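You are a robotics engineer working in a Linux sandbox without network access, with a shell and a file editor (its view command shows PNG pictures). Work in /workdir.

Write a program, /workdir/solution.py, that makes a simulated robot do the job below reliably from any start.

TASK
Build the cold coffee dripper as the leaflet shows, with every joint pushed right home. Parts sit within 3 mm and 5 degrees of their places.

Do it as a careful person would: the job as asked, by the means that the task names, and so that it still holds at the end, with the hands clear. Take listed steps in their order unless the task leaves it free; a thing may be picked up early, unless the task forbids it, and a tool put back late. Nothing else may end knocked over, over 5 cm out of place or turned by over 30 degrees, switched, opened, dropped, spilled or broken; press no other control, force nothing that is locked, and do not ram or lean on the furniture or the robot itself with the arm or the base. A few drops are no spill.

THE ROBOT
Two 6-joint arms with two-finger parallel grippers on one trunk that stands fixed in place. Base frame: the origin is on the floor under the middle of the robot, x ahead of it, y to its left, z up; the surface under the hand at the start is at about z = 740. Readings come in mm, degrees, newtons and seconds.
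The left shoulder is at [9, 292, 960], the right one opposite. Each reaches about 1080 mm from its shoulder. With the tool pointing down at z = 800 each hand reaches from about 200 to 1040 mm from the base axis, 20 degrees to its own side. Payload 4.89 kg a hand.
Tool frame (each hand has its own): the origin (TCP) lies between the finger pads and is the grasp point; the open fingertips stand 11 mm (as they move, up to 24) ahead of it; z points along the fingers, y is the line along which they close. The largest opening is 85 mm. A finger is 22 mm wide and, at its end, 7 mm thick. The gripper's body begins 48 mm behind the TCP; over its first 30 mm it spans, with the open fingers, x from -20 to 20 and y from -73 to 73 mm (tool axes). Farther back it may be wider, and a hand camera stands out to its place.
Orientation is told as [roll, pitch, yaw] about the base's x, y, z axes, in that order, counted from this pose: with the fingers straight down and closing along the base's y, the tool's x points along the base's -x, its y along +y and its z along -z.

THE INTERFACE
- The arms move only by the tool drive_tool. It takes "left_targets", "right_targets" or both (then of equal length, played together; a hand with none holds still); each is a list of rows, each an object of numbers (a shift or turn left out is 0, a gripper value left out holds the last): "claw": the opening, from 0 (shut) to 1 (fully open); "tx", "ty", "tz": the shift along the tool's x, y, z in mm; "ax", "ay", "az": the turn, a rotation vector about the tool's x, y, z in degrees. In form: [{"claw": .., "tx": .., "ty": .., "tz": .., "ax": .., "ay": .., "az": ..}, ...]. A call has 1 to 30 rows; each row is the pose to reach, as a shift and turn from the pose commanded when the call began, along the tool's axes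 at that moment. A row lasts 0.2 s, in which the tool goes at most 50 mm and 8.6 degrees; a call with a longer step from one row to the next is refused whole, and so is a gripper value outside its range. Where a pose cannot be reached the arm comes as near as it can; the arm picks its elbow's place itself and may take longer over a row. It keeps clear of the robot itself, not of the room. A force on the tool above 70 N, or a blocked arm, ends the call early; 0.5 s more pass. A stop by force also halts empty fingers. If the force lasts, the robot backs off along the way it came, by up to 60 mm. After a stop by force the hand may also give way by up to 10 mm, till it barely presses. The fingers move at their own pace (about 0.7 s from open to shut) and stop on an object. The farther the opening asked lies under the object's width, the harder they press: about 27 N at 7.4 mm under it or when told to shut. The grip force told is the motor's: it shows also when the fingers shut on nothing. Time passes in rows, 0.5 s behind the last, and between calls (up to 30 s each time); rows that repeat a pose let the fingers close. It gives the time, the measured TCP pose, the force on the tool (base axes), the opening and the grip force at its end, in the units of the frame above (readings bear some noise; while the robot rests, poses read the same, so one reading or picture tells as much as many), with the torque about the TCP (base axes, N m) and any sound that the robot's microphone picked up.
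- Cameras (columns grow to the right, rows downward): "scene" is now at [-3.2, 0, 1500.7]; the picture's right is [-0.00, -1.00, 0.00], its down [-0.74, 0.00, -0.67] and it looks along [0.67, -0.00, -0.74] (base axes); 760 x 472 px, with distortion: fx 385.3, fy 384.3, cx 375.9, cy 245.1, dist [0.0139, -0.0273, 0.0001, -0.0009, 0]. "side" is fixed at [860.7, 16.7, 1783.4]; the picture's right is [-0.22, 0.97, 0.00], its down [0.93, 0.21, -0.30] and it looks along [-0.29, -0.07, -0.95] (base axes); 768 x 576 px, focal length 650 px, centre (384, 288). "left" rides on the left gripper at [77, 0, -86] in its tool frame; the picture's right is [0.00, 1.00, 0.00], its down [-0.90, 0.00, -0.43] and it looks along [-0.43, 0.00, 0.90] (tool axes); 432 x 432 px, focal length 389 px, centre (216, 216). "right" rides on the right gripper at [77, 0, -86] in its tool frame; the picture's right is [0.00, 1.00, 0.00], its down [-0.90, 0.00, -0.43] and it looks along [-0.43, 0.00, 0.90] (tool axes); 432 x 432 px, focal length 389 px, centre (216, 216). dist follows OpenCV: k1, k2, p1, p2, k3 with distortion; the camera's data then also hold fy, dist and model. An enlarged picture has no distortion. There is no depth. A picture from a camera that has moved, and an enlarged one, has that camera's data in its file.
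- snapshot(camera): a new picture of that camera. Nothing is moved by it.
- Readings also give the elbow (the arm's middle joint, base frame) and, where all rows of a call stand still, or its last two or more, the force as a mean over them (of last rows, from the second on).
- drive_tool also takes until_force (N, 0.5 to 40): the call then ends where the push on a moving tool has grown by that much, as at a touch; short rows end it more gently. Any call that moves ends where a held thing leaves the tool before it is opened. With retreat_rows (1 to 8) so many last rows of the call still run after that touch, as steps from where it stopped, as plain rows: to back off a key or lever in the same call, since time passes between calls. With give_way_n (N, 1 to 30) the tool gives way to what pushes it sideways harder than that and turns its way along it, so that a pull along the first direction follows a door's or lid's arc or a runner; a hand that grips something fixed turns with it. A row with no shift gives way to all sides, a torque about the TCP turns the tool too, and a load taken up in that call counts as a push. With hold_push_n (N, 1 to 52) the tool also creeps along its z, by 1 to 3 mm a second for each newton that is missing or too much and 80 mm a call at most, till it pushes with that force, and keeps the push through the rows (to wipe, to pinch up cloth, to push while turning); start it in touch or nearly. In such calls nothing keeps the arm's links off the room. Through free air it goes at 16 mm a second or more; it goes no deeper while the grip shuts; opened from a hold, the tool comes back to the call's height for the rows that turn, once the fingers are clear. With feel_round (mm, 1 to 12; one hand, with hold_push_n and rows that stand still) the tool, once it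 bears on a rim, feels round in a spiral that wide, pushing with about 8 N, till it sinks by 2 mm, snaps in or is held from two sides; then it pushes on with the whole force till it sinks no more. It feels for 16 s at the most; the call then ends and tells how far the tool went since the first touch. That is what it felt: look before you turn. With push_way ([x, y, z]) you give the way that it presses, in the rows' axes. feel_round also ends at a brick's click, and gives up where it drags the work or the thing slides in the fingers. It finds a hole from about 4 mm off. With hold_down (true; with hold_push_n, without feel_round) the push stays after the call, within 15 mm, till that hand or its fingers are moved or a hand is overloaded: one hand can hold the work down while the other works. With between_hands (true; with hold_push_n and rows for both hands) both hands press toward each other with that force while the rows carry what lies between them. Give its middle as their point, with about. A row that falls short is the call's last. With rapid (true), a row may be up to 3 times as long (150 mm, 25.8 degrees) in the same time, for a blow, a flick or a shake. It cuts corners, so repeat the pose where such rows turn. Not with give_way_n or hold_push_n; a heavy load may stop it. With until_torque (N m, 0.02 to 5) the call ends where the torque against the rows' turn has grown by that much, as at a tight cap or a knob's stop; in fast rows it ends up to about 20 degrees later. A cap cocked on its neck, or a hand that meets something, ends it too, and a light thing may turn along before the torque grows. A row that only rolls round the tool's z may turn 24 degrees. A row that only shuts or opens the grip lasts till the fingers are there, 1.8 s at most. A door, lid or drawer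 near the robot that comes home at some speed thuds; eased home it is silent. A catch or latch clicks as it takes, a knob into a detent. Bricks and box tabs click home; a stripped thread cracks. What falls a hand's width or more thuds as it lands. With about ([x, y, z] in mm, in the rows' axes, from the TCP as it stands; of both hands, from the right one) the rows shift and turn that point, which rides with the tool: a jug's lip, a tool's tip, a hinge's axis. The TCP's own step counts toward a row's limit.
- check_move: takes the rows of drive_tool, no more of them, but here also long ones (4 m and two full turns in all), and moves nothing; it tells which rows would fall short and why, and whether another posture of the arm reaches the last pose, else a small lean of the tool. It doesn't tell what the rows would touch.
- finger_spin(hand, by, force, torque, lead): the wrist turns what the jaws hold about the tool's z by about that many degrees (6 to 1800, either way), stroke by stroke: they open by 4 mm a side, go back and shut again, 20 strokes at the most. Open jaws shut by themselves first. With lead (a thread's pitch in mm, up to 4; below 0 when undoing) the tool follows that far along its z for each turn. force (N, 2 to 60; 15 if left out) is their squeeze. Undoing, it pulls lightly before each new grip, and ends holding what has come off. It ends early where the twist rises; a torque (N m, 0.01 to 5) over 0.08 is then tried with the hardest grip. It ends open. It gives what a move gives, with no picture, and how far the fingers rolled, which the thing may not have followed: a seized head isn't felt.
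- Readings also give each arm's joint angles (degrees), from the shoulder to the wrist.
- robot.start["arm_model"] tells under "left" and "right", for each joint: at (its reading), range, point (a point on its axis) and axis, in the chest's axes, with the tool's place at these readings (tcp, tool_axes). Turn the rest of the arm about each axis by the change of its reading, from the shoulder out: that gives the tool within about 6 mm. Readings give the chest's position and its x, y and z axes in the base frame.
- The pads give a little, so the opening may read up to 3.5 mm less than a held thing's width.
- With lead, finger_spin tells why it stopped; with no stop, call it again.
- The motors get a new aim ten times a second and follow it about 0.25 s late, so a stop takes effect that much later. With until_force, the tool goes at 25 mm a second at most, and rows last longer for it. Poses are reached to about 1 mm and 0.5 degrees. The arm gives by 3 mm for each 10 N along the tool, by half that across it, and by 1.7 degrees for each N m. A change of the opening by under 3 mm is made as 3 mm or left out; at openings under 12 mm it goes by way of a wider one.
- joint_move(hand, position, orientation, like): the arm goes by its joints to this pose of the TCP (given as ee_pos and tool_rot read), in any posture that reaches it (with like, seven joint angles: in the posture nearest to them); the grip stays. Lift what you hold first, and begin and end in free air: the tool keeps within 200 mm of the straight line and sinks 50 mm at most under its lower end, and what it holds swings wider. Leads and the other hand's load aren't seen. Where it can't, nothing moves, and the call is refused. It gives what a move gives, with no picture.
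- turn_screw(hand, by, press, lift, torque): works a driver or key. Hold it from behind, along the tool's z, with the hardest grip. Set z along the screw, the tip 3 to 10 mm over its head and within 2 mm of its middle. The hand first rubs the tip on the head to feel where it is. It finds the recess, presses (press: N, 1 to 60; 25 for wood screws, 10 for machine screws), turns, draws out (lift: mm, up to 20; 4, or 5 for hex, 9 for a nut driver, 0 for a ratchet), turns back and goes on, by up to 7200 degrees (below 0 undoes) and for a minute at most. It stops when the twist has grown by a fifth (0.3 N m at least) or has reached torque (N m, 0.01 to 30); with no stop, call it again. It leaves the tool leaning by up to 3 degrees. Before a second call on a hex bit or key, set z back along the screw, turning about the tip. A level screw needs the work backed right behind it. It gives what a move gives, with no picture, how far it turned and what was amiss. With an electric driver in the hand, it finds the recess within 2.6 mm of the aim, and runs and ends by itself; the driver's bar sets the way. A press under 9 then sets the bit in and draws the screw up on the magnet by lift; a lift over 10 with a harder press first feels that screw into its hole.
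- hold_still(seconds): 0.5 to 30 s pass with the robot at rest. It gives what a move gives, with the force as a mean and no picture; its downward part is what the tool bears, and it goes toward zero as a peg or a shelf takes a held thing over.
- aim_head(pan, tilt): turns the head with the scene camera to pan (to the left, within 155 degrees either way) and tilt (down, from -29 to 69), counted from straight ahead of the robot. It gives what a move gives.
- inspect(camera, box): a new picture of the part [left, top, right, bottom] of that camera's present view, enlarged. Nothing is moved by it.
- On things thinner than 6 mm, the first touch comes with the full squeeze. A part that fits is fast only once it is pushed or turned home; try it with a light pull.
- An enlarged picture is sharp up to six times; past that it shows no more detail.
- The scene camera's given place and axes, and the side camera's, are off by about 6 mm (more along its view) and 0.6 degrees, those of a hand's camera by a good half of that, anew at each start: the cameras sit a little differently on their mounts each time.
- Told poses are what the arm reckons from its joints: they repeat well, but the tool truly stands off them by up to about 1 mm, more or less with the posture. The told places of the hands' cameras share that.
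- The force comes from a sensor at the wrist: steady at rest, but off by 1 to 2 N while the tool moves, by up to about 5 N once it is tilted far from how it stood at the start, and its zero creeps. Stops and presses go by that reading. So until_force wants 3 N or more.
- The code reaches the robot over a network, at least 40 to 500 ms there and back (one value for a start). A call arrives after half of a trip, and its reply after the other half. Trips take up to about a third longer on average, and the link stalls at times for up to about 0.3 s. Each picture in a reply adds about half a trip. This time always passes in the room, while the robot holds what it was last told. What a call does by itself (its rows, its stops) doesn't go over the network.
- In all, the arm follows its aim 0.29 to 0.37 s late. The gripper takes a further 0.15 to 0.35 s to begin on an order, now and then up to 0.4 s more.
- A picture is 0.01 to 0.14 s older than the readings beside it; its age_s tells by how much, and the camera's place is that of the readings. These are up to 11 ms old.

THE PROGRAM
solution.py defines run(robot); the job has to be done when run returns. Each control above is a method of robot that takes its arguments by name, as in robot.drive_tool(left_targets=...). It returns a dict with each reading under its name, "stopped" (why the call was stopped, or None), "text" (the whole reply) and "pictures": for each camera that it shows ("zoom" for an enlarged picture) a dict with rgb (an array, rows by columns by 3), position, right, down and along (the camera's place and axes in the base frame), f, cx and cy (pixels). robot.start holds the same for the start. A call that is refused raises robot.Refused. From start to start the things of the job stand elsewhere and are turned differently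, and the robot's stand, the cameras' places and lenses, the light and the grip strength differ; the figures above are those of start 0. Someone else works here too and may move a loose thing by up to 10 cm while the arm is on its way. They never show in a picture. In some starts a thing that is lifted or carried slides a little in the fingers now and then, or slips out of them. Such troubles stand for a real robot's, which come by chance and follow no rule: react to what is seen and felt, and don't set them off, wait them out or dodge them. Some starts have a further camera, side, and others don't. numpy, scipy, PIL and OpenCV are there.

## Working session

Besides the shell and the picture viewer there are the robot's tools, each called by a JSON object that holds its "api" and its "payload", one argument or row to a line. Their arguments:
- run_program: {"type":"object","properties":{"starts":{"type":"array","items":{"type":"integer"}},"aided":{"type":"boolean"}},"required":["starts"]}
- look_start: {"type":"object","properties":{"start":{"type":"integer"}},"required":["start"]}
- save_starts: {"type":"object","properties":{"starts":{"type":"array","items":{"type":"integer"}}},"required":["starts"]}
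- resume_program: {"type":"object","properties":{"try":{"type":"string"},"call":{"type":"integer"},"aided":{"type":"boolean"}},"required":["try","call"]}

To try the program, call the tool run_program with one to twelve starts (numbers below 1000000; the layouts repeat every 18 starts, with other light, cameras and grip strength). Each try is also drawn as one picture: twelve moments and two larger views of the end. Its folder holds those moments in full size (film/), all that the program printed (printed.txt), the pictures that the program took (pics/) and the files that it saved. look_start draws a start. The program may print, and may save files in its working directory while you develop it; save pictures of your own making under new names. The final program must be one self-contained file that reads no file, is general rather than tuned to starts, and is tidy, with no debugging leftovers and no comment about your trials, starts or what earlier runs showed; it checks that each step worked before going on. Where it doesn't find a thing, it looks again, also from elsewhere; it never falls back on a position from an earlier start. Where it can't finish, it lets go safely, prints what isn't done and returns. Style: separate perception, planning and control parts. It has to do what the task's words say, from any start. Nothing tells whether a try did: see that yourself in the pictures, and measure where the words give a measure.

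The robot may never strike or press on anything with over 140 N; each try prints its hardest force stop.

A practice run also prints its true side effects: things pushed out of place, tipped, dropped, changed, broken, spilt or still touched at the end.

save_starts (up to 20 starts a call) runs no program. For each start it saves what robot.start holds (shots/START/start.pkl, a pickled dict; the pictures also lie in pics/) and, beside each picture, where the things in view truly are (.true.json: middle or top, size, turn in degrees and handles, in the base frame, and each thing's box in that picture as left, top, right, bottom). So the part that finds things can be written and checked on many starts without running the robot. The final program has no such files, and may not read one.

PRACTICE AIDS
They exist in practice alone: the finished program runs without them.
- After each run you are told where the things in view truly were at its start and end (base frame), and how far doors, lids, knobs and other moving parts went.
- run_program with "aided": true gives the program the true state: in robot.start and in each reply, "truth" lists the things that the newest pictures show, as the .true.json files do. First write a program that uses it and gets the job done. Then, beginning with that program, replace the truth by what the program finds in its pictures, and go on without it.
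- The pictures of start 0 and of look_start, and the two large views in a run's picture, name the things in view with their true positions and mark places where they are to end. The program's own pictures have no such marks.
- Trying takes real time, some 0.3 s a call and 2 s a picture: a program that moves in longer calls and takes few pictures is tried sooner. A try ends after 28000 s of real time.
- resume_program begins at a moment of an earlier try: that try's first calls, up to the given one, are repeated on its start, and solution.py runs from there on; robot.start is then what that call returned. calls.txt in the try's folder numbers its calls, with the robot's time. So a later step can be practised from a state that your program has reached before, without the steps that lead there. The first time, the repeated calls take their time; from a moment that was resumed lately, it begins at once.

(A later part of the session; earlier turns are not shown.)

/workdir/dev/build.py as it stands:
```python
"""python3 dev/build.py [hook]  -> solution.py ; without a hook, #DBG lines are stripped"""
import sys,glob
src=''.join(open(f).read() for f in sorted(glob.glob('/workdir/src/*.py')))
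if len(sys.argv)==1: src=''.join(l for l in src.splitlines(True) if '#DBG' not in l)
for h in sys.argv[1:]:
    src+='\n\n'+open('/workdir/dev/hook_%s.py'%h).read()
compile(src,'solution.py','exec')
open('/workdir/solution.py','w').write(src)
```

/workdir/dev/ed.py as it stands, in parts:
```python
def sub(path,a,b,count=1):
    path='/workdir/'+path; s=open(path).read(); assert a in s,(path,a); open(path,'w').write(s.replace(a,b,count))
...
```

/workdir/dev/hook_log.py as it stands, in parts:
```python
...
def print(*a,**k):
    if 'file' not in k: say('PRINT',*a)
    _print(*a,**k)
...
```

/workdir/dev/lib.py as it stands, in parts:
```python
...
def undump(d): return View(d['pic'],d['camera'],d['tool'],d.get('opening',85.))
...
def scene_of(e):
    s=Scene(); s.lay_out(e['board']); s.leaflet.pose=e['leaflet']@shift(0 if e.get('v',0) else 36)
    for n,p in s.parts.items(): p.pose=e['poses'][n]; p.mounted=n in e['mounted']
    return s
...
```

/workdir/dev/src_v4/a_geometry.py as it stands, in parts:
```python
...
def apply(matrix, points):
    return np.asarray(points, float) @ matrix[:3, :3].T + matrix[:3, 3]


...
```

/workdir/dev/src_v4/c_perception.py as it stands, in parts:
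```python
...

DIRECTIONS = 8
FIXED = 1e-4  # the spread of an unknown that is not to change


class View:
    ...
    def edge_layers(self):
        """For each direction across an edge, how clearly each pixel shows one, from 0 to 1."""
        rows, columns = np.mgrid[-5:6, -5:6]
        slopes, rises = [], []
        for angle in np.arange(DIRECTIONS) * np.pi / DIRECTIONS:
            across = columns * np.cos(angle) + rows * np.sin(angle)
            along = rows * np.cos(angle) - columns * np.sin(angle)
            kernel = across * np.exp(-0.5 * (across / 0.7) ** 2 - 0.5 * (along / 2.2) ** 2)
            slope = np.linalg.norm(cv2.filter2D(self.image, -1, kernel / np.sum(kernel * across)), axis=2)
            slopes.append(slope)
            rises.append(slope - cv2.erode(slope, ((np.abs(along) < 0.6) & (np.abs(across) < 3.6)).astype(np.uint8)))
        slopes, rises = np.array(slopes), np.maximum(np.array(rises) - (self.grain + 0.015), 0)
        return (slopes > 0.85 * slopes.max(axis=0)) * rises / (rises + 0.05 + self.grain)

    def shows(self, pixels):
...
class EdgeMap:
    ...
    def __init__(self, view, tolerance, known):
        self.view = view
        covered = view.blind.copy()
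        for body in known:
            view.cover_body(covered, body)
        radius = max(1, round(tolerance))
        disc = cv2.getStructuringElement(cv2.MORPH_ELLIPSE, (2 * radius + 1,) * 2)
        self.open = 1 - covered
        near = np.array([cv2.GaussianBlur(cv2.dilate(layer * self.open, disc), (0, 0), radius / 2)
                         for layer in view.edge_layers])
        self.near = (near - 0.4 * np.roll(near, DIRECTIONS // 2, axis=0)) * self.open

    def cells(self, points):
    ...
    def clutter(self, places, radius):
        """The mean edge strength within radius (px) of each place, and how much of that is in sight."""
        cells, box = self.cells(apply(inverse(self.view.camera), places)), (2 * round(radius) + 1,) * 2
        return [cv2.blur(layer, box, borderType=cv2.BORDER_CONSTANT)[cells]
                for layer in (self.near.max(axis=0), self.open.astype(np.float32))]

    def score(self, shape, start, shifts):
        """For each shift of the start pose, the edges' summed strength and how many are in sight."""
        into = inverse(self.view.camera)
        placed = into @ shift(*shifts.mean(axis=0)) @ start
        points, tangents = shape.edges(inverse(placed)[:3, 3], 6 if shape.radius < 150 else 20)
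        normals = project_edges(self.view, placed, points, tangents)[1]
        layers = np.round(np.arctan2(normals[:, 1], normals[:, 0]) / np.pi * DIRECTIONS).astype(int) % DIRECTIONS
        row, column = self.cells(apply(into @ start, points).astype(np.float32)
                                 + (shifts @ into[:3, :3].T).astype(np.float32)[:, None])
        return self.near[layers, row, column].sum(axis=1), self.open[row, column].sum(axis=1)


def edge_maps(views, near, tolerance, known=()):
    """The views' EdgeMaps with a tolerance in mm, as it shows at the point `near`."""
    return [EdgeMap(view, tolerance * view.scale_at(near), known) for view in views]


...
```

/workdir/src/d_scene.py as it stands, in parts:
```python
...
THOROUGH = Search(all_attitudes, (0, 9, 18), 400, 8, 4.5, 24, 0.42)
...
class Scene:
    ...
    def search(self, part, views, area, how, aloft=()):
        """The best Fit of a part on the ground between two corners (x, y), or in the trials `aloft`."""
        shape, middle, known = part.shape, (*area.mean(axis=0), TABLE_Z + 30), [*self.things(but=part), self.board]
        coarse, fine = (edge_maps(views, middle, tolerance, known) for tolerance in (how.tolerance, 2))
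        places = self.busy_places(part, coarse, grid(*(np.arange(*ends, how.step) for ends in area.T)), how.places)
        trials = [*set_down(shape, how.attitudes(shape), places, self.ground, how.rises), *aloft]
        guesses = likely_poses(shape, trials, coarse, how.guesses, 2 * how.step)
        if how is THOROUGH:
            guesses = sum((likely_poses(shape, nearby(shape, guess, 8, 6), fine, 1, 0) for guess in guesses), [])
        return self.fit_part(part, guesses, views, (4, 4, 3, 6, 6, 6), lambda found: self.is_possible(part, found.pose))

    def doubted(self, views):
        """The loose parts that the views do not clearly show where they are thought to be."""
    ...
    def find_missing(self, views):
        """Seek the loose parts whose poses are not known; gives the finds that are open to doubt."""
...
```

{"api": "run_program", "payload": {
  "starts": [100,101,102,103,104,105,106,107,108],
  "aided": false
}}

```text
start 100: the program ran to its end; ended at 1110 s after 496 calls; force stops 0; side effects: none; picture: runs/022_start100/film.png
truly, at the start (base frame, mm): dripper base middle [693.0, 16.0, 761.0], turned -89.0 degrees; coffee beaker middle [571.0, 219.0, 786.0], turned -12.0 degrees; tall upright middle [660.0, 266.0, 807.0], turned -89.0 degrees; tall upright middle [659.0, 336.0, 807.0], turned -89.0 degrees; wide plank middle [856.0, 184.0, 756.0], turned 107.0 degrees; short upright middle [665.0, -234.0, 801.0], turned -89.0 degrees; short upright middle [666.0, -304.0, 801.0], turned -89.0 degrees; narrow plank middle [841.0, -41.0, 756.0], turned -14.0 degrees; filter cup middle [639.0, 480.0, 765.0], turned -178.0 degrees; drip spreader middle [581.0, -220.0, 762.0], turned 117.0 degrees; drip tank middle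 [751.0, -270.0, 792.0], turned 113.0 degrees; drip tank lid middle [575.0, 83.0, 763.0], turned -124.0 degrees; coffee dripper parts board middle [723.0, 16.0, 756.0], turned -89.0 degrees
truly, at the end (base frame, mm): dripper base middle [694.0, 16.0, 761.0], turned -89.0 degrees; coffee beaker middle [694.0, 16.0, 802.0], turned -27.0 degrees; tall upright middle [695.0, -46.0, 816.0], turned -89.0 degrees; tall upright middle [693.0, 78.0, 816.0], turned -89.0 degrees; wide plank middle [694.0, 16.0, 866.0], turned 91.0 degrees; short upright middle [694.0, 58.0, 910.0], turned -89.0 degrees; short upright middle [695.0, -26.0, 910.0], turned -89.0 degrees; narrow plank middle [694.0, 16.0, 954.0], turned -89.0 degrees; filter cup middle [694.0, 16.0, 883.0], turned 35.0 degrees; drip spreader middle [694.0, 16.0, 921.0], turned 133.0 degrees; drip tank middle [695.0, 16.0, 983.0], turned 134.0 degrees; drip tank lid middle [695.0, 16.0, 1032.0], turned -121.0 degrees
The dripper is built.

start 101: the program ran to its end; ended at 1106 s after 510 calls; force stops 0; side effects: none; picture: runs/022_start101/film.png
truly, at the start (base frame, mm): dripper base middle [599.0, -14.0, 761.0], turned -91.0 degrees; coffee beaker middle [489.0, 13.0, 786.0], turned 116.0 degrees; tall upright middle [574.0, 236.0, 807.0], turned -91.0 degrees; tall upright middle [576.0, 306.0, 807.0], turned -91.0 degrees; wide plank middle [746.0, -35.0, 756.0], turned -63.0 degrees; short upright middle [563.0, -264.0, 801.0], turned -91.0 degrees; short upright middle [562.0, -334.0, 801.0], turned -91.0 degrees; narrow plank middle [786.0, -341.0, 755.0], turned 167.0 degrees; filter cup middle [478.0, 306.0, 782.0], turned 8.0 degrees; drip spreader middle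 [636.0, -333.0, 762.0], turned -93.0 degrees; drip tank middle [477.0, -296.0, 792.0], turned 109.0 degrees; drip tank lid middle [476.0, -158.0, 763.0], turned 112.0 degrees; coffee dripper parts board middle [629.0, -15.0, 756.0], turned -91.0 degrees; coffee dripper leaflet middle [966.0, 80.0, 873.0], turned -90.0 degrees
truly, at the end (base frame, mm): dripper base middle [600.0, -14.0, 761.0], turned -91.0 degrees; coffee beaker middle [600.0, -15.0, 802.0], turned 117.0 degrees; tall upright middle [599.0, -76.0, 816.0], turned -91.0 degrees; tall upright middle [601.0, 48.0, 816.0], turned -91.0 degrees; wide plank middle [600.0, -14.0, 866.0], turned -91.0 degrees; short upright middle [601.0, 28.0, 910.0], turned -91.0 degrees; short upright middle [600.0, -56.0, 910.0], turned -91.0 degrees; narrow plank middle [601.0, -14.0, 954.0], turned -91.0 degrees; filter cup middle [600.0, -14.0, 883.0], turned -18.0 degrees; drip spreader middle [600.0, -14.0, 921.0], turned -57.0 degrees; drip tank middle [601.0, -14.0, 983.0], turned 136.0 degrees; drip tank lid middle [601.0, -14.0, 1032.0], turned 115.0 degrees
The dripper is built.

start 102: the program ran to its end; ended at 1177 s after 508 calls; force stops 0; side effects: none; picture: runs/022_start102/film.png
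truly, at the start (base frame, mm): dripper base middle [600.0, -33.0, 761.0], turned -90.0 degrees; coffee beaker middle [453.0, 44.0, 782.0], turned -64.0 degrees; tall upright middle [571.0, 217.0, 807.0], turned -90.0 degrees; tall upright middle [571.0, 287.0, 807.0], turned -90.0 degrees; wide plank middle [747.0, 98.0, 756.0], turned -77.0 degrees; short upright middle [570.0, -283.0, 801.0], turned -90.0 degrees; short upright middle [570.0, -353.0, 801.0], turned -90.0 degrees; narrow plank middle [783.0, -420.0, 755.0], turned -107.0 degrees; filter cup middle [604.0, 413.0, 768.0], turned -173.0 degrees; drip spreader middle [647.0, -366.0, 762.0], turned 28.0 degrees; drip tank middle [748.0, -247.0, 792.0], turned 154.0 degrees; drip tank lid middle [475.0, -71.0, 763.0], turned -143.0 degrees; coffee dripper parts board middle [630.0, -33.0, 756.0], turned -90.0 degrees; coffee dripper leaflet middle [943.0, 66.0, 873.0], turned -86.0 degrees
truly, at the end (base frame, mm): dripper base middle [601.0, -33.0, 761.0], turned -90.0 degrees; coffee beaker middle [602.0, -33.0, 802.0], turned -65.0 degrees; tall upright middle [601.0, -95.0, 816.0], turned -90.0 degrees; tall upright middle [601.0, 29.0, 816.0], turned -90.0 degrees; wide plank middle [602.0, -32.0, 866.0], turned -90.0 degrees; short upright middle [602.0, 10.0, 910.0], turned -90.0 degrees; short upright middle [602.0, -74.0, 910.0], turned -90.0 degrees; narrow plank middle [602.0, -32.0, 954.0], turned -90.0 degrees; filter cup middle [602.0, -32.0, 883.0], turned 116.0 degrees; drip spreader middle [602.0, -32.0, 921.0], turned 56.0 degrees; drip tank middle [602.0, -32.0, 983.0], turned 178.0 degrees; drip tank lid middle [602.0, -32.0, 1032.0], turned -141.0 degrees
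The dripper is built.

start 103: the program did not end by itself; ended at 113 s after 60 calls; force stops 0; side effects: none; picture: runs/022_start103/film.png
truly, at the start (base frame, mm): dripper base middle [586.0, 53.0, 761.0], turned -88.0 degrees; coffee beaker middle [463.0, 39.0, 786.0], turned 48.0 degrees; tall upright middle [548.0, 301.0, 807.0], turned -88.0 degrees; tall upright middle [545.0, 371.0, 807.0], turned -88.0 degrees; wide plank middle [731.0, 166.0, 756.0], turned 109.0 degrees; short upright middle [565.0, -198.0, 801.0], turned -88.0 degrees; short upright middle [567.0, -268.0, 801.0], turned -88.0 degrees; narrow plank middle [763.0, -12.0, 756.0], turned 97.0 degrees; filter cup middle [692.0, 391.0, 782.0], turned 74.0 degrees; drip spreader middle [737.0, -262.0, 762.0], turned -115.0 degrees; drip tank middle [597.0, -144.0, 778.0], turned 70.0 degrees; drip tank lid middle [485.0, -74.0, 763.0], turned -138.0 degrees; coffee dripper parts board middle [616.0, 54.0, 756.0], turned -88.0 degrees; coffee dripper leaflet middle [928.0, 84.0, 873.0], turned -89.0 degrees
truly, at the end (base frame, mm): dripper base middle [586.0, 53.0, 761.0], turned -88.0 degrees; coffee beaker middle [463.0, 39.0, 786.0], turned 48.0 degrees; tall upright middle [548.0, 301.0, 807.0], turned -88.0 degrees; tall upright middle [545.0, 371.0, 807.0], turned -88.0 degrees; wide plank middle [731.0, 166.0, 756.0], turned 109.0 degrees; short upright middle [565.0, -198.0, 801.0], turned -88.0 degrees; short upright middle [567.0, -268.0, 801.0], turned -88.0 degrees; narrow plank middle [763.0, -12.0, 756.0], turned 97.0 degrees; filter cup middle [692.0, 391.0, 782.0], turned 74.0 degrees; drip spreader middle [737.0, -262.0, 762.0], turned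 -115.0 degrees; drip tank middle [597.0, -144.0, 778.0], turned 70.0 degrees; drip tank lid middle [485.0, -74.0, 763.0], turned -138.0 degrees; coffee dripper parts board middle [616.0, 54.0, 756.0], turned -88.0 degrees

start 104: the program ran to its end; ended at 1346 s after 547 calls; force stops 0; side effects: none; picture: runs/022_start104/film.png
truly, at the start (base frame, mm): dripper base middle [588.0, 25.0, 761.0], turned -92.0 degrees; coffee beaker middle [700.0, -28.0, 786.0], turned 31.0 degrees; tall upright middle [565.0, 275.0, 807.0], turned -92.0 degrees; tall upright middle [567.0, 345.0, 807.0], turned -92.0 degrees; wide plank middle [673.0, 194.0, 756.0], turned -174.0 degrees; short upright middle [552.0, -224.0, 801.0], turned -92.0 degrees; short upright middle [550.0, -294.0, 801.0], turned -92.0 degrees; narrow plank middle [770.0, -177.0, 756.0], turned 93.0 degrees; filter cup middle [487.0, 343.0, 782.0], turned 107.0 degrees; drip spreader middle [467.0, -287.0, 762.0], turned 78.0 degrees; drip tank middle [753.0, -320.0, 792.0], turned -95.0 degrees; drip tank lid middle [593.0, -136.0, 763.0], turned 6.0 degrees; coffee dripper parts board middle [618.0, 24.0, 756.0], turned -92.0 degrees
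truly, at the end (base frame, mm): dripper base middle [589.0, 25.0, 761.0], turned -91.0 degrees; coffee beaker middle [590.0, 25.0, 802.0], turned 46.0 degrees; tall upright middle [588.0, -37.0, 816.0], turned -92.0 degrees; tall upright middle [591.0, 87.0, 816.0], turned -91.0 degrees; wide plank middle [590.0, 25.0, 866.0], turned 89.0 degrees; short upright middle [591.0, 67.0, 910.0], turned -91.0 degrees; short upright middle [589.0, -16.0, 910.0], turned -91.0 degrees; narrow plank middle [590.0, 26.0, 954.0], turned 89.0 degrees; filter cup middle [590.0, 25.0, 883.0], turned 78.0 degrees; drip spreader middle [590.0, 25.0, 921.0], turned 108.0 degrees; drip tank middle [590.0, 26.0, 983.0], turned -58.0 degrees; drip tank lid middle [590.0, 26.0, 1032.0], turned 24.0 degrees
Trouble with the left tall upright: it slipped out of the fingers.
The dripper is built.

start 105: the program did not end by itself; ended at 132 s after 60 calls; force stops 0; side effects: none; picture: runs/022_start105/film.png
truly, at the start (base frame, mm): dripper base middle [545.0, -40.0, 761.0], turned -90.0 degrees; coffee beaker middle [416.0, 67.0, 786.0], turned 12.0 degrees; tall upright middle [515.0, 210.0, 807.0], turned -90.0 degrees; tall upright middle [515.0, 280.0, 807.0], turned -90.0 degrees; wide plank middle [696.0, -83.0, 756.0], turned 65.0 degrees; short upright middle [515.0, -290.0, 801.0], turned -90.0 degrees; short upright middle [515.0, -360.0, 801.0], turned -90.0 degrees; narrow plank middle [405.0, -75.0, 754.0], turned 92.0 degrees; filter cup middle [522.0, 338.0, 782.0], turned 75.0 degrees; drip spreader middle [650.0, -345.0, 762.0], turned 158.0 degrees; drip tank middle [441.0, -376.0, 792.0], turned 154.0 degrees; drip tank lid middle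 [564.0, -192.0, 763.0], turned 147.0 degrees; coffee dripper parts board middle [575.0, -40.0, 756.0], turned -90.0 degrees; coffee dripper leaflet middle [884.0, -49.0, 873.0], turned -90.0 degrees
truly, at the end (base frame, mm): dripper base middle [545.0, -40.0, 761.0], turned -90.0 degrees; coffee beaker middle [416.0, 67.0, 786.0], turned 12.0 degrees; tall upright middle [515.0, 210.0, 807.0], turned -90.0 degrees; tall upright middle [515.0, 280.0, 807.0], turned -90.0 degrees; wide plank middle [696.0, -83.0, 756.0], turned 65.0 degrees; short upright middle [515.0, -290.0, 801.0], turned -90.0 degrees; short upright middle [515.0, -360.0, 801.0], turned -90.0 degrees; narrow plank middle [405.0, -75.0, 754.0], turned 92.0 degrees; filter cup middle [522.0, 338.0, 782.0], turned 75.0 degrees; drip spreader middle [650.0, -345.0, 762.0], turned 158.0 degrees; drip tank middle [441.0, -376.0, 792.0], turned 154.0 degrees; drip tank lid middle [564.0, -192.0, 763.0], turned 147.0 degrees; coffee dripper leaflet middle [884.0, -49.0, 873.0], turned -90.0 degrees; coffee dripper parts board middle [575.0, -40.0, 756.0], turned -90.0 degrees

start 106: the program ran to its end; ended at 1146 s after 497 calls; force stops 0; side effects: none; picture: runs/022_start106/film.png
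truly, at the start (base frame, mm): dripper base middle [546.0, 14.0, 761.0], turned -89.0 degrees; coffee beaker middle [402.0, 97.0, 784.0], turned 37.0 degrees; tall upright middle [514.0, 263.0, 807.0], turned -89.0 degrees; tall upright middle [513.0, 333.0, 807.0], turned -89.0 degrees; wide plank middle [715.0, 140.0, 756.0], turned 94.0 degrees; short upright middle [518.0, -236.0, 801.0], turned -89.0 degrees; short upright middle [519.0, -306.0, 801.0], turned -89.0 degrees; narrow plank middle [656.0, -91.0, 756.0], turned -77.0 degrees; filter cup middle [452.0, 398.0, 782.0], turned 151.0 degrees; drip spreader middle [609.0, -260.0, 762.0], turned -16.0 degrees; drip tank middle [707.0, -234.0, 792.0], turned 92.0 degrees; drip tank lid middle [408.0, -126.0, 761.0], turned -93.0 degrees; coffee dripper parts board middle [576.0, 14.0, 756.0], turned -89.0 degrees; coffee dripper leaflet middle [891.0, 9.0, 873.0], turned -89.0 degrees
truly, at the end (base frame, mm): dripper base middle [547.0, 14.0, 761.0], turned -89.0 degrees; coffee beaker middle [547.0, 13.0, 802.0], turned 35.0 degrees; tall upright middle [548.0, -48.0, 816.0], turned -90.0 degrees; tall upright middle [546.0, 76.0, 816.0], turned -89.0 degrees; wide plank middle [547.0, 14.0, 866.0], turned 90.0 degrees; short upright middle [547.0, 56.0, 910.0], turned -89.0 degrees; short upright middle [548.0, -28.0, 910.0], turned -90.0 degrees; narrow plank middle [548.0, 14.0, 954.0], turned -89.0 degrees; filter cup middle [548.0, 14.0, 883.0], turned 110.0 degrees; drip spreader middle [548.0, 14.0, 921.0], turned 19.0 degrees; drip tank middle [548.0, 14.0, 983.0], turned 116.0 degrees; drip tank lid middle [548.0, 14.0, 1032.0], turned -93.0 degrees
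The dripper is built.

start 107: the program ran to its end; ended at 1118 s after 490 calls; force stops 0; side effects: none; picture: runs/022_start107/film.png
truly, at the start (base frame, mm): dripper base middle [531.0, 44.0, 761.0], turned -90.0 degrees; coffee beaker middle [414.0, 254.0, 786.0], turned 74.0 degrees; tall upright middle [504.0, 294.0, 807.0], turned -90.0 degrees; tall upright middle [504.0, 364.0, 807.0], turned -90.0 degrees; wide plank middle [693.0, 113.0, 756.0], turned -80.0 degrees; short upright middle [499.0, -206.0, 801.0], turned -90.0 degrees; short upright middle [499.0, -276.0, 801.0], turned -90.0 degrees; narrow plank middle [704.0, -51.0, 756.0], turned 87.0 degrees; filter cup middle [640.0, 360.0, 782.0], turned -11.0 degrees; drip spreader middle [717.0, -191.0, 762.0], turned 164.0 degrees; drip tank middle [543.0, -146.0, 778.0], turned -113.0 degrees; drip tank lid middle [437.0, -135.0, 763.0], turned -141.0 degrees; coffee dripper leaflet middle [892.0, 162.0, 873.0], turned -89.0 degrees; coffee dripper parts board middle [561.0, 44.0, 756.0], turned -90.0 degrees
truly, at the end (base frame, mm): dripper base middle [532.0, 44.0, 761.0], turned -90.0 degrees; coffee beaker middle [533.0, 44.0, 802.0], turned 49.0 degrees; tall upright middle [532.0, -18.0, 816.0], turned -91.0 degrees; tall upright middle [533.0, 106.0, 816.0], turned -90.0 degrees; wide plank middle [533.0, 45.0, 866.0], turned -90.0 degrees; short upright middle [533.0, 87.0, 910.0], turned -90.0 degrees; short upright middle [533.0, 3.0, 910.0], turned -90.0 degrees; narrow plank middle [533.0, 45.0, 954.0], turned 90.0 degrees; filter cup middle [533.0, 45.0, 883.0], turned -52.0 degrees; drip spreader middle [533.0, 45.0, 921.0], turned -168.0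 degrees; drip tank middle [533.0, 45.0, 983.0], turned -109.0 degrees; drip tank lid middle [533.0, 45.0, 1032.0], turned -135.0 degrees
The dripper is built.

start 108: the program ran to its end; ended at 1103 s after 490 calls; force stops 0; side effects: none; picture: runs/022_start108/film.png
truly, at the start (base frame, mm): dripper base middle [645.0, -47.0, 761.0], turned -89.0 degrees; coffee beaker middle [528.0, 95.0, 786.0], turned 42.0 degrees; tall upright middle [610.0, 203.0, 807.0], turned -89.0 degrees; tall upright middle [609.0, 273.0, 807.0], turned -89.0 degrees; wide plank middle [773.0, 33.0, 756.0], turned 88.0 degrees; short upright middle [619.0, -297.0, 801.0], turned -89.0 degrees; short upright middle [620.0, -367.0, 801.0], turned -89.0 degrees; narrow plank middle [801.0, -168.0, 756.0], turned 54.0 degrees; filter cup middle [735.0, 330.0, 782.0], turned 111.0 degrees; drip spreader middle [692.0, -327.0, 762.0], turned -111.0 degrees; drip tank middle [804.0, -290.0, 792.0], turned 56.0 degrees; drip tank lid middle [523.0, -167.0, 763.0], turned -178.0 degrees; coffee dripper parts board middle [675.0, -46.0, 756.0], turned -89.0 degrees
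truly, at the end (base frame, mm): dripper base middle [646.0, -47.0, 761.0], turned -89.0 degrees; coffee beaker middle [646.0, -47.0, 802.0], turned 33.0 degrees; tall upright middle [647.0, -108.0, 816.0], turned -89.0 degrees; tall upright middle [645.0, 15.0, 816.0], turned -89.0 degrees; wide plank middle [646.0, -46.0, 866.0], turned 91.0 degrees; short upright middle [645.0, -4.0, 910.0], turned -89.0 degrees; short upright middle [647.0, -88.0, 910.0], turned -89.0 degrees; narrow plank middle [646.0, -46.0, 954.0], turned 91.0 degrees; filter cup middle [646.0, -46.0, 883.0], turned 78.0 degrees; drip spreader middle [646.0, -46.0, 921.0], turned -89.0 degrees; drip tank middle [647.0, -46.0, 983.0], turned 81.0 degrees; drip tank lid middle [647.0, -46.0, 1032.0], turned -175.0 degrees
The dripper is built.
```

```bash
cd /workdir && for s in 103 105; do ls -la runs/022_start$s; cut -c1-200 runs/022_start$s/log.txt; cat runs/022_start$s/printed.txt; tail -3 runs/022_start$s/calls.txt; done; free -m; nproc; cat /sys/fs/cgroup/memory.max /sys/fs/cgroup/memory.peak /sys/fs/cgroup/memory.events 2>/dev/null; ulimit -a | grep -i -E "mem|cpu"; df -h /workdir; du -sh runs
```

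```text
total 1744
drwxr-xr-x  4 agent agent    4096 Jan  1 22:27 .
drwxr-xr-x 70 agent agent    4096 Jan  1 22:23 ..
-rw-r--r--  1 agent agent    1176 Jan  1  1970 calls.txt
drwxr-xr-x  2 agent agent    4096 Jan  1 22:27 film
-rw-r--r--  1 agent agent 1659838 Jan  1  1970 film.png
-rw-r--r--  1 agent agent     598 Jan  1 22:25 log.txt
drwxr-xr-x  2 agent agent    4096 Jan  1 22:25 pics
-rw-r--r--  1 agent agent       0 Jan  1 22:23 printed.txt
-rw-r--r--  1 agent agent   96260 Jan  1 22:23 solution.py
  36.5 c19 calibrate left [-5.1  3.2  3.2  0.2 -0.3 -0.3] [586.34, 52.64, 749.57, 0.0, 0.0, 2.05] 0.90
  72.4 c35 calibrate right [-0.  -0.5  1.4  0.6 -0.3 -0.2] [586.3, 52.86, 750.03, -0.0, 0.0, 1.91] 0.91
  82.9 c40 board 0.76 [-0.3  0.   0.   0.   0.   0. ]
 112.1 c60 survey 
 112.1 c60 find check right tall upright 0.84 at [547.2 301.6 807.9] tilt 0.3
 112.1 c60 find check left tall upright 0.80 at [545.1 371.8 807.6] tilt 0.3
 112.1 c60 find check left short upright 0.94 at [ 564.8 -198.1  800.9] tilt 0.1
 112.1 c60 find check right short upright 0.92 at [ 567.4 -268.3  800.9] tilt 0.3
58 109.5 s snapshot
59 112.1 s drive_tool
60 112.3 s snapshot
total 1764
drwxr-xr-x  4 agent agent    4096 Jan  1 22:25 .
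drwxr-xr-x 70 agent agent    4096 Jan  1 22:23 ..
-rw-r--r--  1 agent agent    1187 Jan  1  1970 calls.txt
drwxr-xr-x  2 agent agent    4096 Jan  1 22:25 film
-rw-r--r--  1 agent agent 1680171 Jan  1  1970 film.png
-rw-r--r--  1 agent agent     601 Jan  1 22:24 log.txt
drwxr-xr-x  2 agent agent    4096 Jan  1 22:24 pics
-rw-r--r--  1 agent agent       0 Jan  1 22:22 printed.txt
-rw-r--r--  1 agent agent   96260 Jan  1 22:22 solution.py
  42.2 c19 calibrate left [-3.5  3.5 -3.6  0.1  0.1 -0.1] [545.08, -40.1, 748.91, 0.0, 0.0, 0.04] 0.92
  83.5 c35 calibrate right [-0.  -1.  -1.6  0.3 -0.3  0.1] [545.31, -40.02, 749.99, -0.0, 0.0, -0.05] 0.91
  93.5 c40 board 0.78 [-0.2 -0.1  0.   0.  -0.   0. ]
 130.7 c60 survey 
 130.7 c60 find check right tall upright 0.88 at [514.7 209.9 807.2] tilt 0.2
 130.7 c60 find check left tall upright 0.83 at [515.1 280.1 807.2] tilt 0.1
 130.7 c60 find check left short upright 0.92 at [ 515.  -290.2  801. ] tilt 0.1
 130.7 c60 find check right short upright 0.92 at [ 515.4 -360.5  800.7] tilt 0.4
58 127.5 s snapshot
59 130.7 s drive_tool
60 131.1 s snapshot
               total        used        free      shared  buff/cache   available
Mem:            3984         358        3377          13         483        3626
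Swap:              0           0           0
2
max locked memory           (kbytes, -l) 8192
max memory size             (kbytes, -m) unlimited
cpu time                   (seconds, -t) unlimited
virtual memory              (kbytes, -v) unlimited
Filesystem      Size  Used Avail Use% Mounted on
/dev/vda        252G  9.6G   72G  12% /
8.1G	runs
```

```bash
cd /workdir && python3 dev/sum.py 022 170; ps aux --sort=-rss | head -8 | cut -c1-200
```

```text
== 022_start100 1110.2 c496 END cpu 102.029997
 515.7 c226 plan filter cup L cost 7.3 lean 30 w 51 tooltilt 62 open 78
== 022_start101 1105.5 c510 END cpu 101.275695
== 022_start102 1177.1 c508 END cpu 154.861740
 124.6 c60 find usual_attitudes filter cup 0.43 at [452.2  43.9 769. ] tilt 2.1
 124.6 c60 find all_attitudes beaker 0.60 at [454.   44.5 781.1] tilt 17.3
 834.4 c357 held right short upright w 44.1 sup 0.83 slid [ 0.4  0.1 17.1 -0.3 -1.5 -0. ]
 918.7 c394 held narrow plank w 58.1 sup 0.95 slid [-0.6  0.1  7.2 -0.   0.1 -0.2]
 931.0 c399 push narrow plank off [ 0.7  0.6 -4.7] [-0.3  0.1  0.3] F [-0.4  0.6 20.1] w 58.1 | 
== 022_start103  112.1 c60 find check right sh
== 022_start104 1345.6 c547 END cpu 186.694252
 394.4 c156 SOUND ['heard: thud']
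 397.0 c157 slip at [577.4 223.4 954.6] w 0.0 F [-0.2  0.8 -0.3]
 397.0 c157 PRINT Trouble with the left tall upright: it slipped out of the fingers.
 438.9 c179 survey 
 438.9 c179 find check left tall upright 0.22 at [564.3 345.9 805.6] tilt 2.7
 454.5 c184 measure left tall upright 0.50 at [532.9 302.  777.7] tilt 80.6 moved [-87.7 -32.8  17.8]
 454.5 c184 find usual_attitudes left tall upright 0.49 at [569.2 243.6 758.8] tilt 89.8
 492.6 c188 plan left tall upright L cost 7.9 lean 45 w 56 tooltilt 35 open 83
 529.8 c202 push left tall upright off [ 0.   0.4 11.1] [-0.1 -0.5  0.2] F [-3.5  3.1 15.6] w 56.0 | 
 529.8 c203 held left tall upright w 56.0 sup 0.86 slid [-2.1 -0.2  0.8 -0.1  2.8  0.1]
1182.8 c480 held tank w 56.8 sup 0.75 slid [-1.2  0.2  7.5  0.1 -0.5 -0. ]
== 022_start105  130.7 c60 find check right sh
== 022_start106 1145.3 c497 END cpu 136.196168
 126.8 c61 find usual_attitudes beaker 0.38 at [396.2 100.2 770.6] tilt 177.1
== 022_start107 1118.0 c490 END cpu 104.478690
 938.3 c415 plan tank R cost 8.0 lean 45 w 58 tooltilt 46 open 85
== 022_start108 1103.3 c490 END cpu 107.907461
 538.9 c234 push filter cup off [ 0.7 -0.3 -2.8] [-0.2 -0.5  0.4] F [-0.4  0.9 17.5] w 50.4 | 
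1038.2 c461 held lid w 17.7 sup 0.88 slid [-0.3 -0.   1.6  0.   0.2  0. ]
1046.6 c464 push lid off [ 0.5  0.1 -2.9] [-0.1 -0.5  0.2] F [-1.3 -1.4 19.2] w 17.7 | 
USER       PID %CPU %MEM    VSZ   RSS TTY      STAT START   TIME COMMAND
root         1  0.2  0.3  66052 13820 ?        S<Ll 03:04   3:09 /process_api --firecracker-init --addr 0.0.0.0:2024 --max-ws-buffer-size 32768 --block-local-connections --log-vsock-port 5002 --contro
agent     7373  0.0  0.1   7112  4228 ?        R    22:56   0:00 ps aux --sort=-rss
agent      450  0.0  0.0   6136  3632 ?        Ss   03:04   0:00 bash /dev/fd/3
agent     7369  0.0  0.0   6136  3384 ?        S    22:56   0:00 bash /dev/fd/3
agent     7375  0.0  0.0   7696  3208 ?        S    22:56   0:00 cut -c1-200
agent     7374  0.0  0.0   7696  3112 ?        S    22:56   0:00 head -8
```

```bash
cd /workdir && cat > dev/t35.py <<'E'
"""peak memory and results of the first search: t35.py RUN_start..."""
exec(open('/workdir/dev/lib.py').read())
import resource
for name in sys.argv[1:]:
    L=pickle.load(open(f'/workdir/runs/{name}/log.pkl','rb')); e=next(x for x in L if x['kind']=='survey'); del L
    s=scene_of(e); V=[undump(d) for d in e['views']]; t0=time.process_time(); out=[]
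    def note(kind,stage,p,found):
        if stage!='check': out.append(f'{p.name[:6]} {found.support:.2f} '+('' if found.pose is None else str(apply(found.pose,p.shape.middle).round().astype(int))))
    s.doubted(V); s.find_missing(V)
    print(name,f'cpu {time.process_time()-t0:.0f} peak MB',resource.getrusage(0).ru_maxrss//1024,'|'.join(out))
    del V
E
export OMP_NUM_THREADS=1; python3 dev/t35.py 022_start102 & python3 dev/t35.py 022_start106; wait
python3 - <<'E'
import sys; sys.path.insert(0,'dev')
from ed import *
sub('src/c_perception.py','''DIRECTIONS = 8
''','''DIRECTIONS = 8
CLEAREST = 127  # the strength of the clearest edge, in maps of one byte a pixel
''')
sub('src/c_perception.py','how clearly each pixel shows one, from 0 to 1."""','how clearly each pixel shows one."""')
sub('src/c_perception.py','''        slopes, rises = np.array(slopes), np.maximum(np.array(rises) - (self.grain + 0.015), 0)
        return (slopes > 0.85 * slopes.max(axis=0)) * rises / (rises + 0.05 + self.grain)
''','''        steepest, rises = np.max(slopes, axis=0), (np.maximum(rise - (self.grain + 0.015), 0) for rise in rises)
        return [cv2.convertScaleAbs((slope > 0.85 * steepest) * rise / (rise + 0.05 + self.grain), alpha=CLEAREST)
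                for slope, rise in zip(slopes, rises)]
''')
sub('src/c_perception.py','''        near = np.array([cv2.GaussianBlur(cv2.dilate(layer * self.open, disc), (0, 0), radius / 2)
                         for layer in view.edge_layers])
        self.near = (near - 0.4 * np.roll(near, DIRECTIONS // 2, axis=0)) * self.open
''','''        near = [cv2.GaussianBlur(cv2.dilate(layer * self.open, disc), (0, 0), radius / 2) * self.open
                for layer in view.edge_layers]
        self.near = np.array([cv2.addWeighted(near[i], 1, near[i - DIRECTIONS // 2], -0.4, 0, dtype=cv2.CV_8S)
                              for i in range(DIRECTIONS)])
''')
sub('src/c_perception.py','''        return [cv2.blur(layer, box, borderType=cv2.BORDER_CONSTANT)[cells]
                for layer in (self.near.max(axis=0), self.open.astype(np.float32))]
''','''        return [cv2.blur(layer.astype(np.float32), box, borderType=cv2.BORDER_CONSTANT)[cells]
                for layer in (self.near.max(axis=0) / CLEAREST, self.open)]
''')
sub('src/c_perception.py','''return self.near[layers, row, column].sum(axis=1), self.open''','''return self.near[layers, row, column].sum(axis=1) / CLEAREST, self.open''')
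sub('src/d_scene.py','''        coarse, fine = (edge_maps(views, middle, tolerance, known) for tolerance in (how.tolerance, 2))
''','''        coarse = edge_maps(views, middle, how.tolerance, known)
''')
sub('src/d_scene.py','''        if how is THOROUGH:
''','''        if how is THOROUGH:
            fine = edge_maps(views, middle, 2, known)
''')
E
python3 dev/t35.py 022_start102 & python3 dev/t35.py 022_start106; wait
```

```text
022_start106 cpu 96 peak MB 517 wide p 0.95 [714 140 757]|filter 0.91 [452 398 783]|narrow 0.91 [655 -91 757]|spread 0.86 [ 609 -260  763]|lid 0.84 [ 407 -126  761]|tank 0.67 [ 707 -234  792]|beaker 0.38 [396 100 771]|beaker 0.65 [402  97 783]
022_start102 cpu 118 peak MB 509 lid 0.93 [475 -71 763]|wide p 0.92 [747  99 757]|narrow 0.90 [ 783 -420  756]|spread 0.77 [ 647 -365  763]|tank 0.67 [ 748 -246  793]|filter 0.43 [452  44 769]|filter 0.64 [597 410 776]|beaker 0.60 [454  44 781]
022_start106 cpu 91 peak MB 240 wide p 0.95 [714 140 757]|filter 0.91 [452 398 783]|narrow 0.91 [655 -91 757]|spread 0.86 [ 609 -260  763]|lid 0.84 [ 407 -126  761]|tank 0.67 [ 707 -234  792]|beaker 0.38 [396 100 771]|beaker 0.65 [402  97 783]
022_start102 cpu 111 peak MB 240 lid 0.93 [475 -71 763]|wide p 0.92 [747  99 757]|narrow 0.90 [ 783 -420  756]|spread 0.77 [ 647 -365  763]|tank 0.67 [ 748 -246  793]|filter 0.43 [452  44 769]|filter 0.64 [597 410 776]|beaker 0.60 [454  44 781]
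```

```bash
cd /workdir && python3 dev/build.py log
```

```text
(no output)
```

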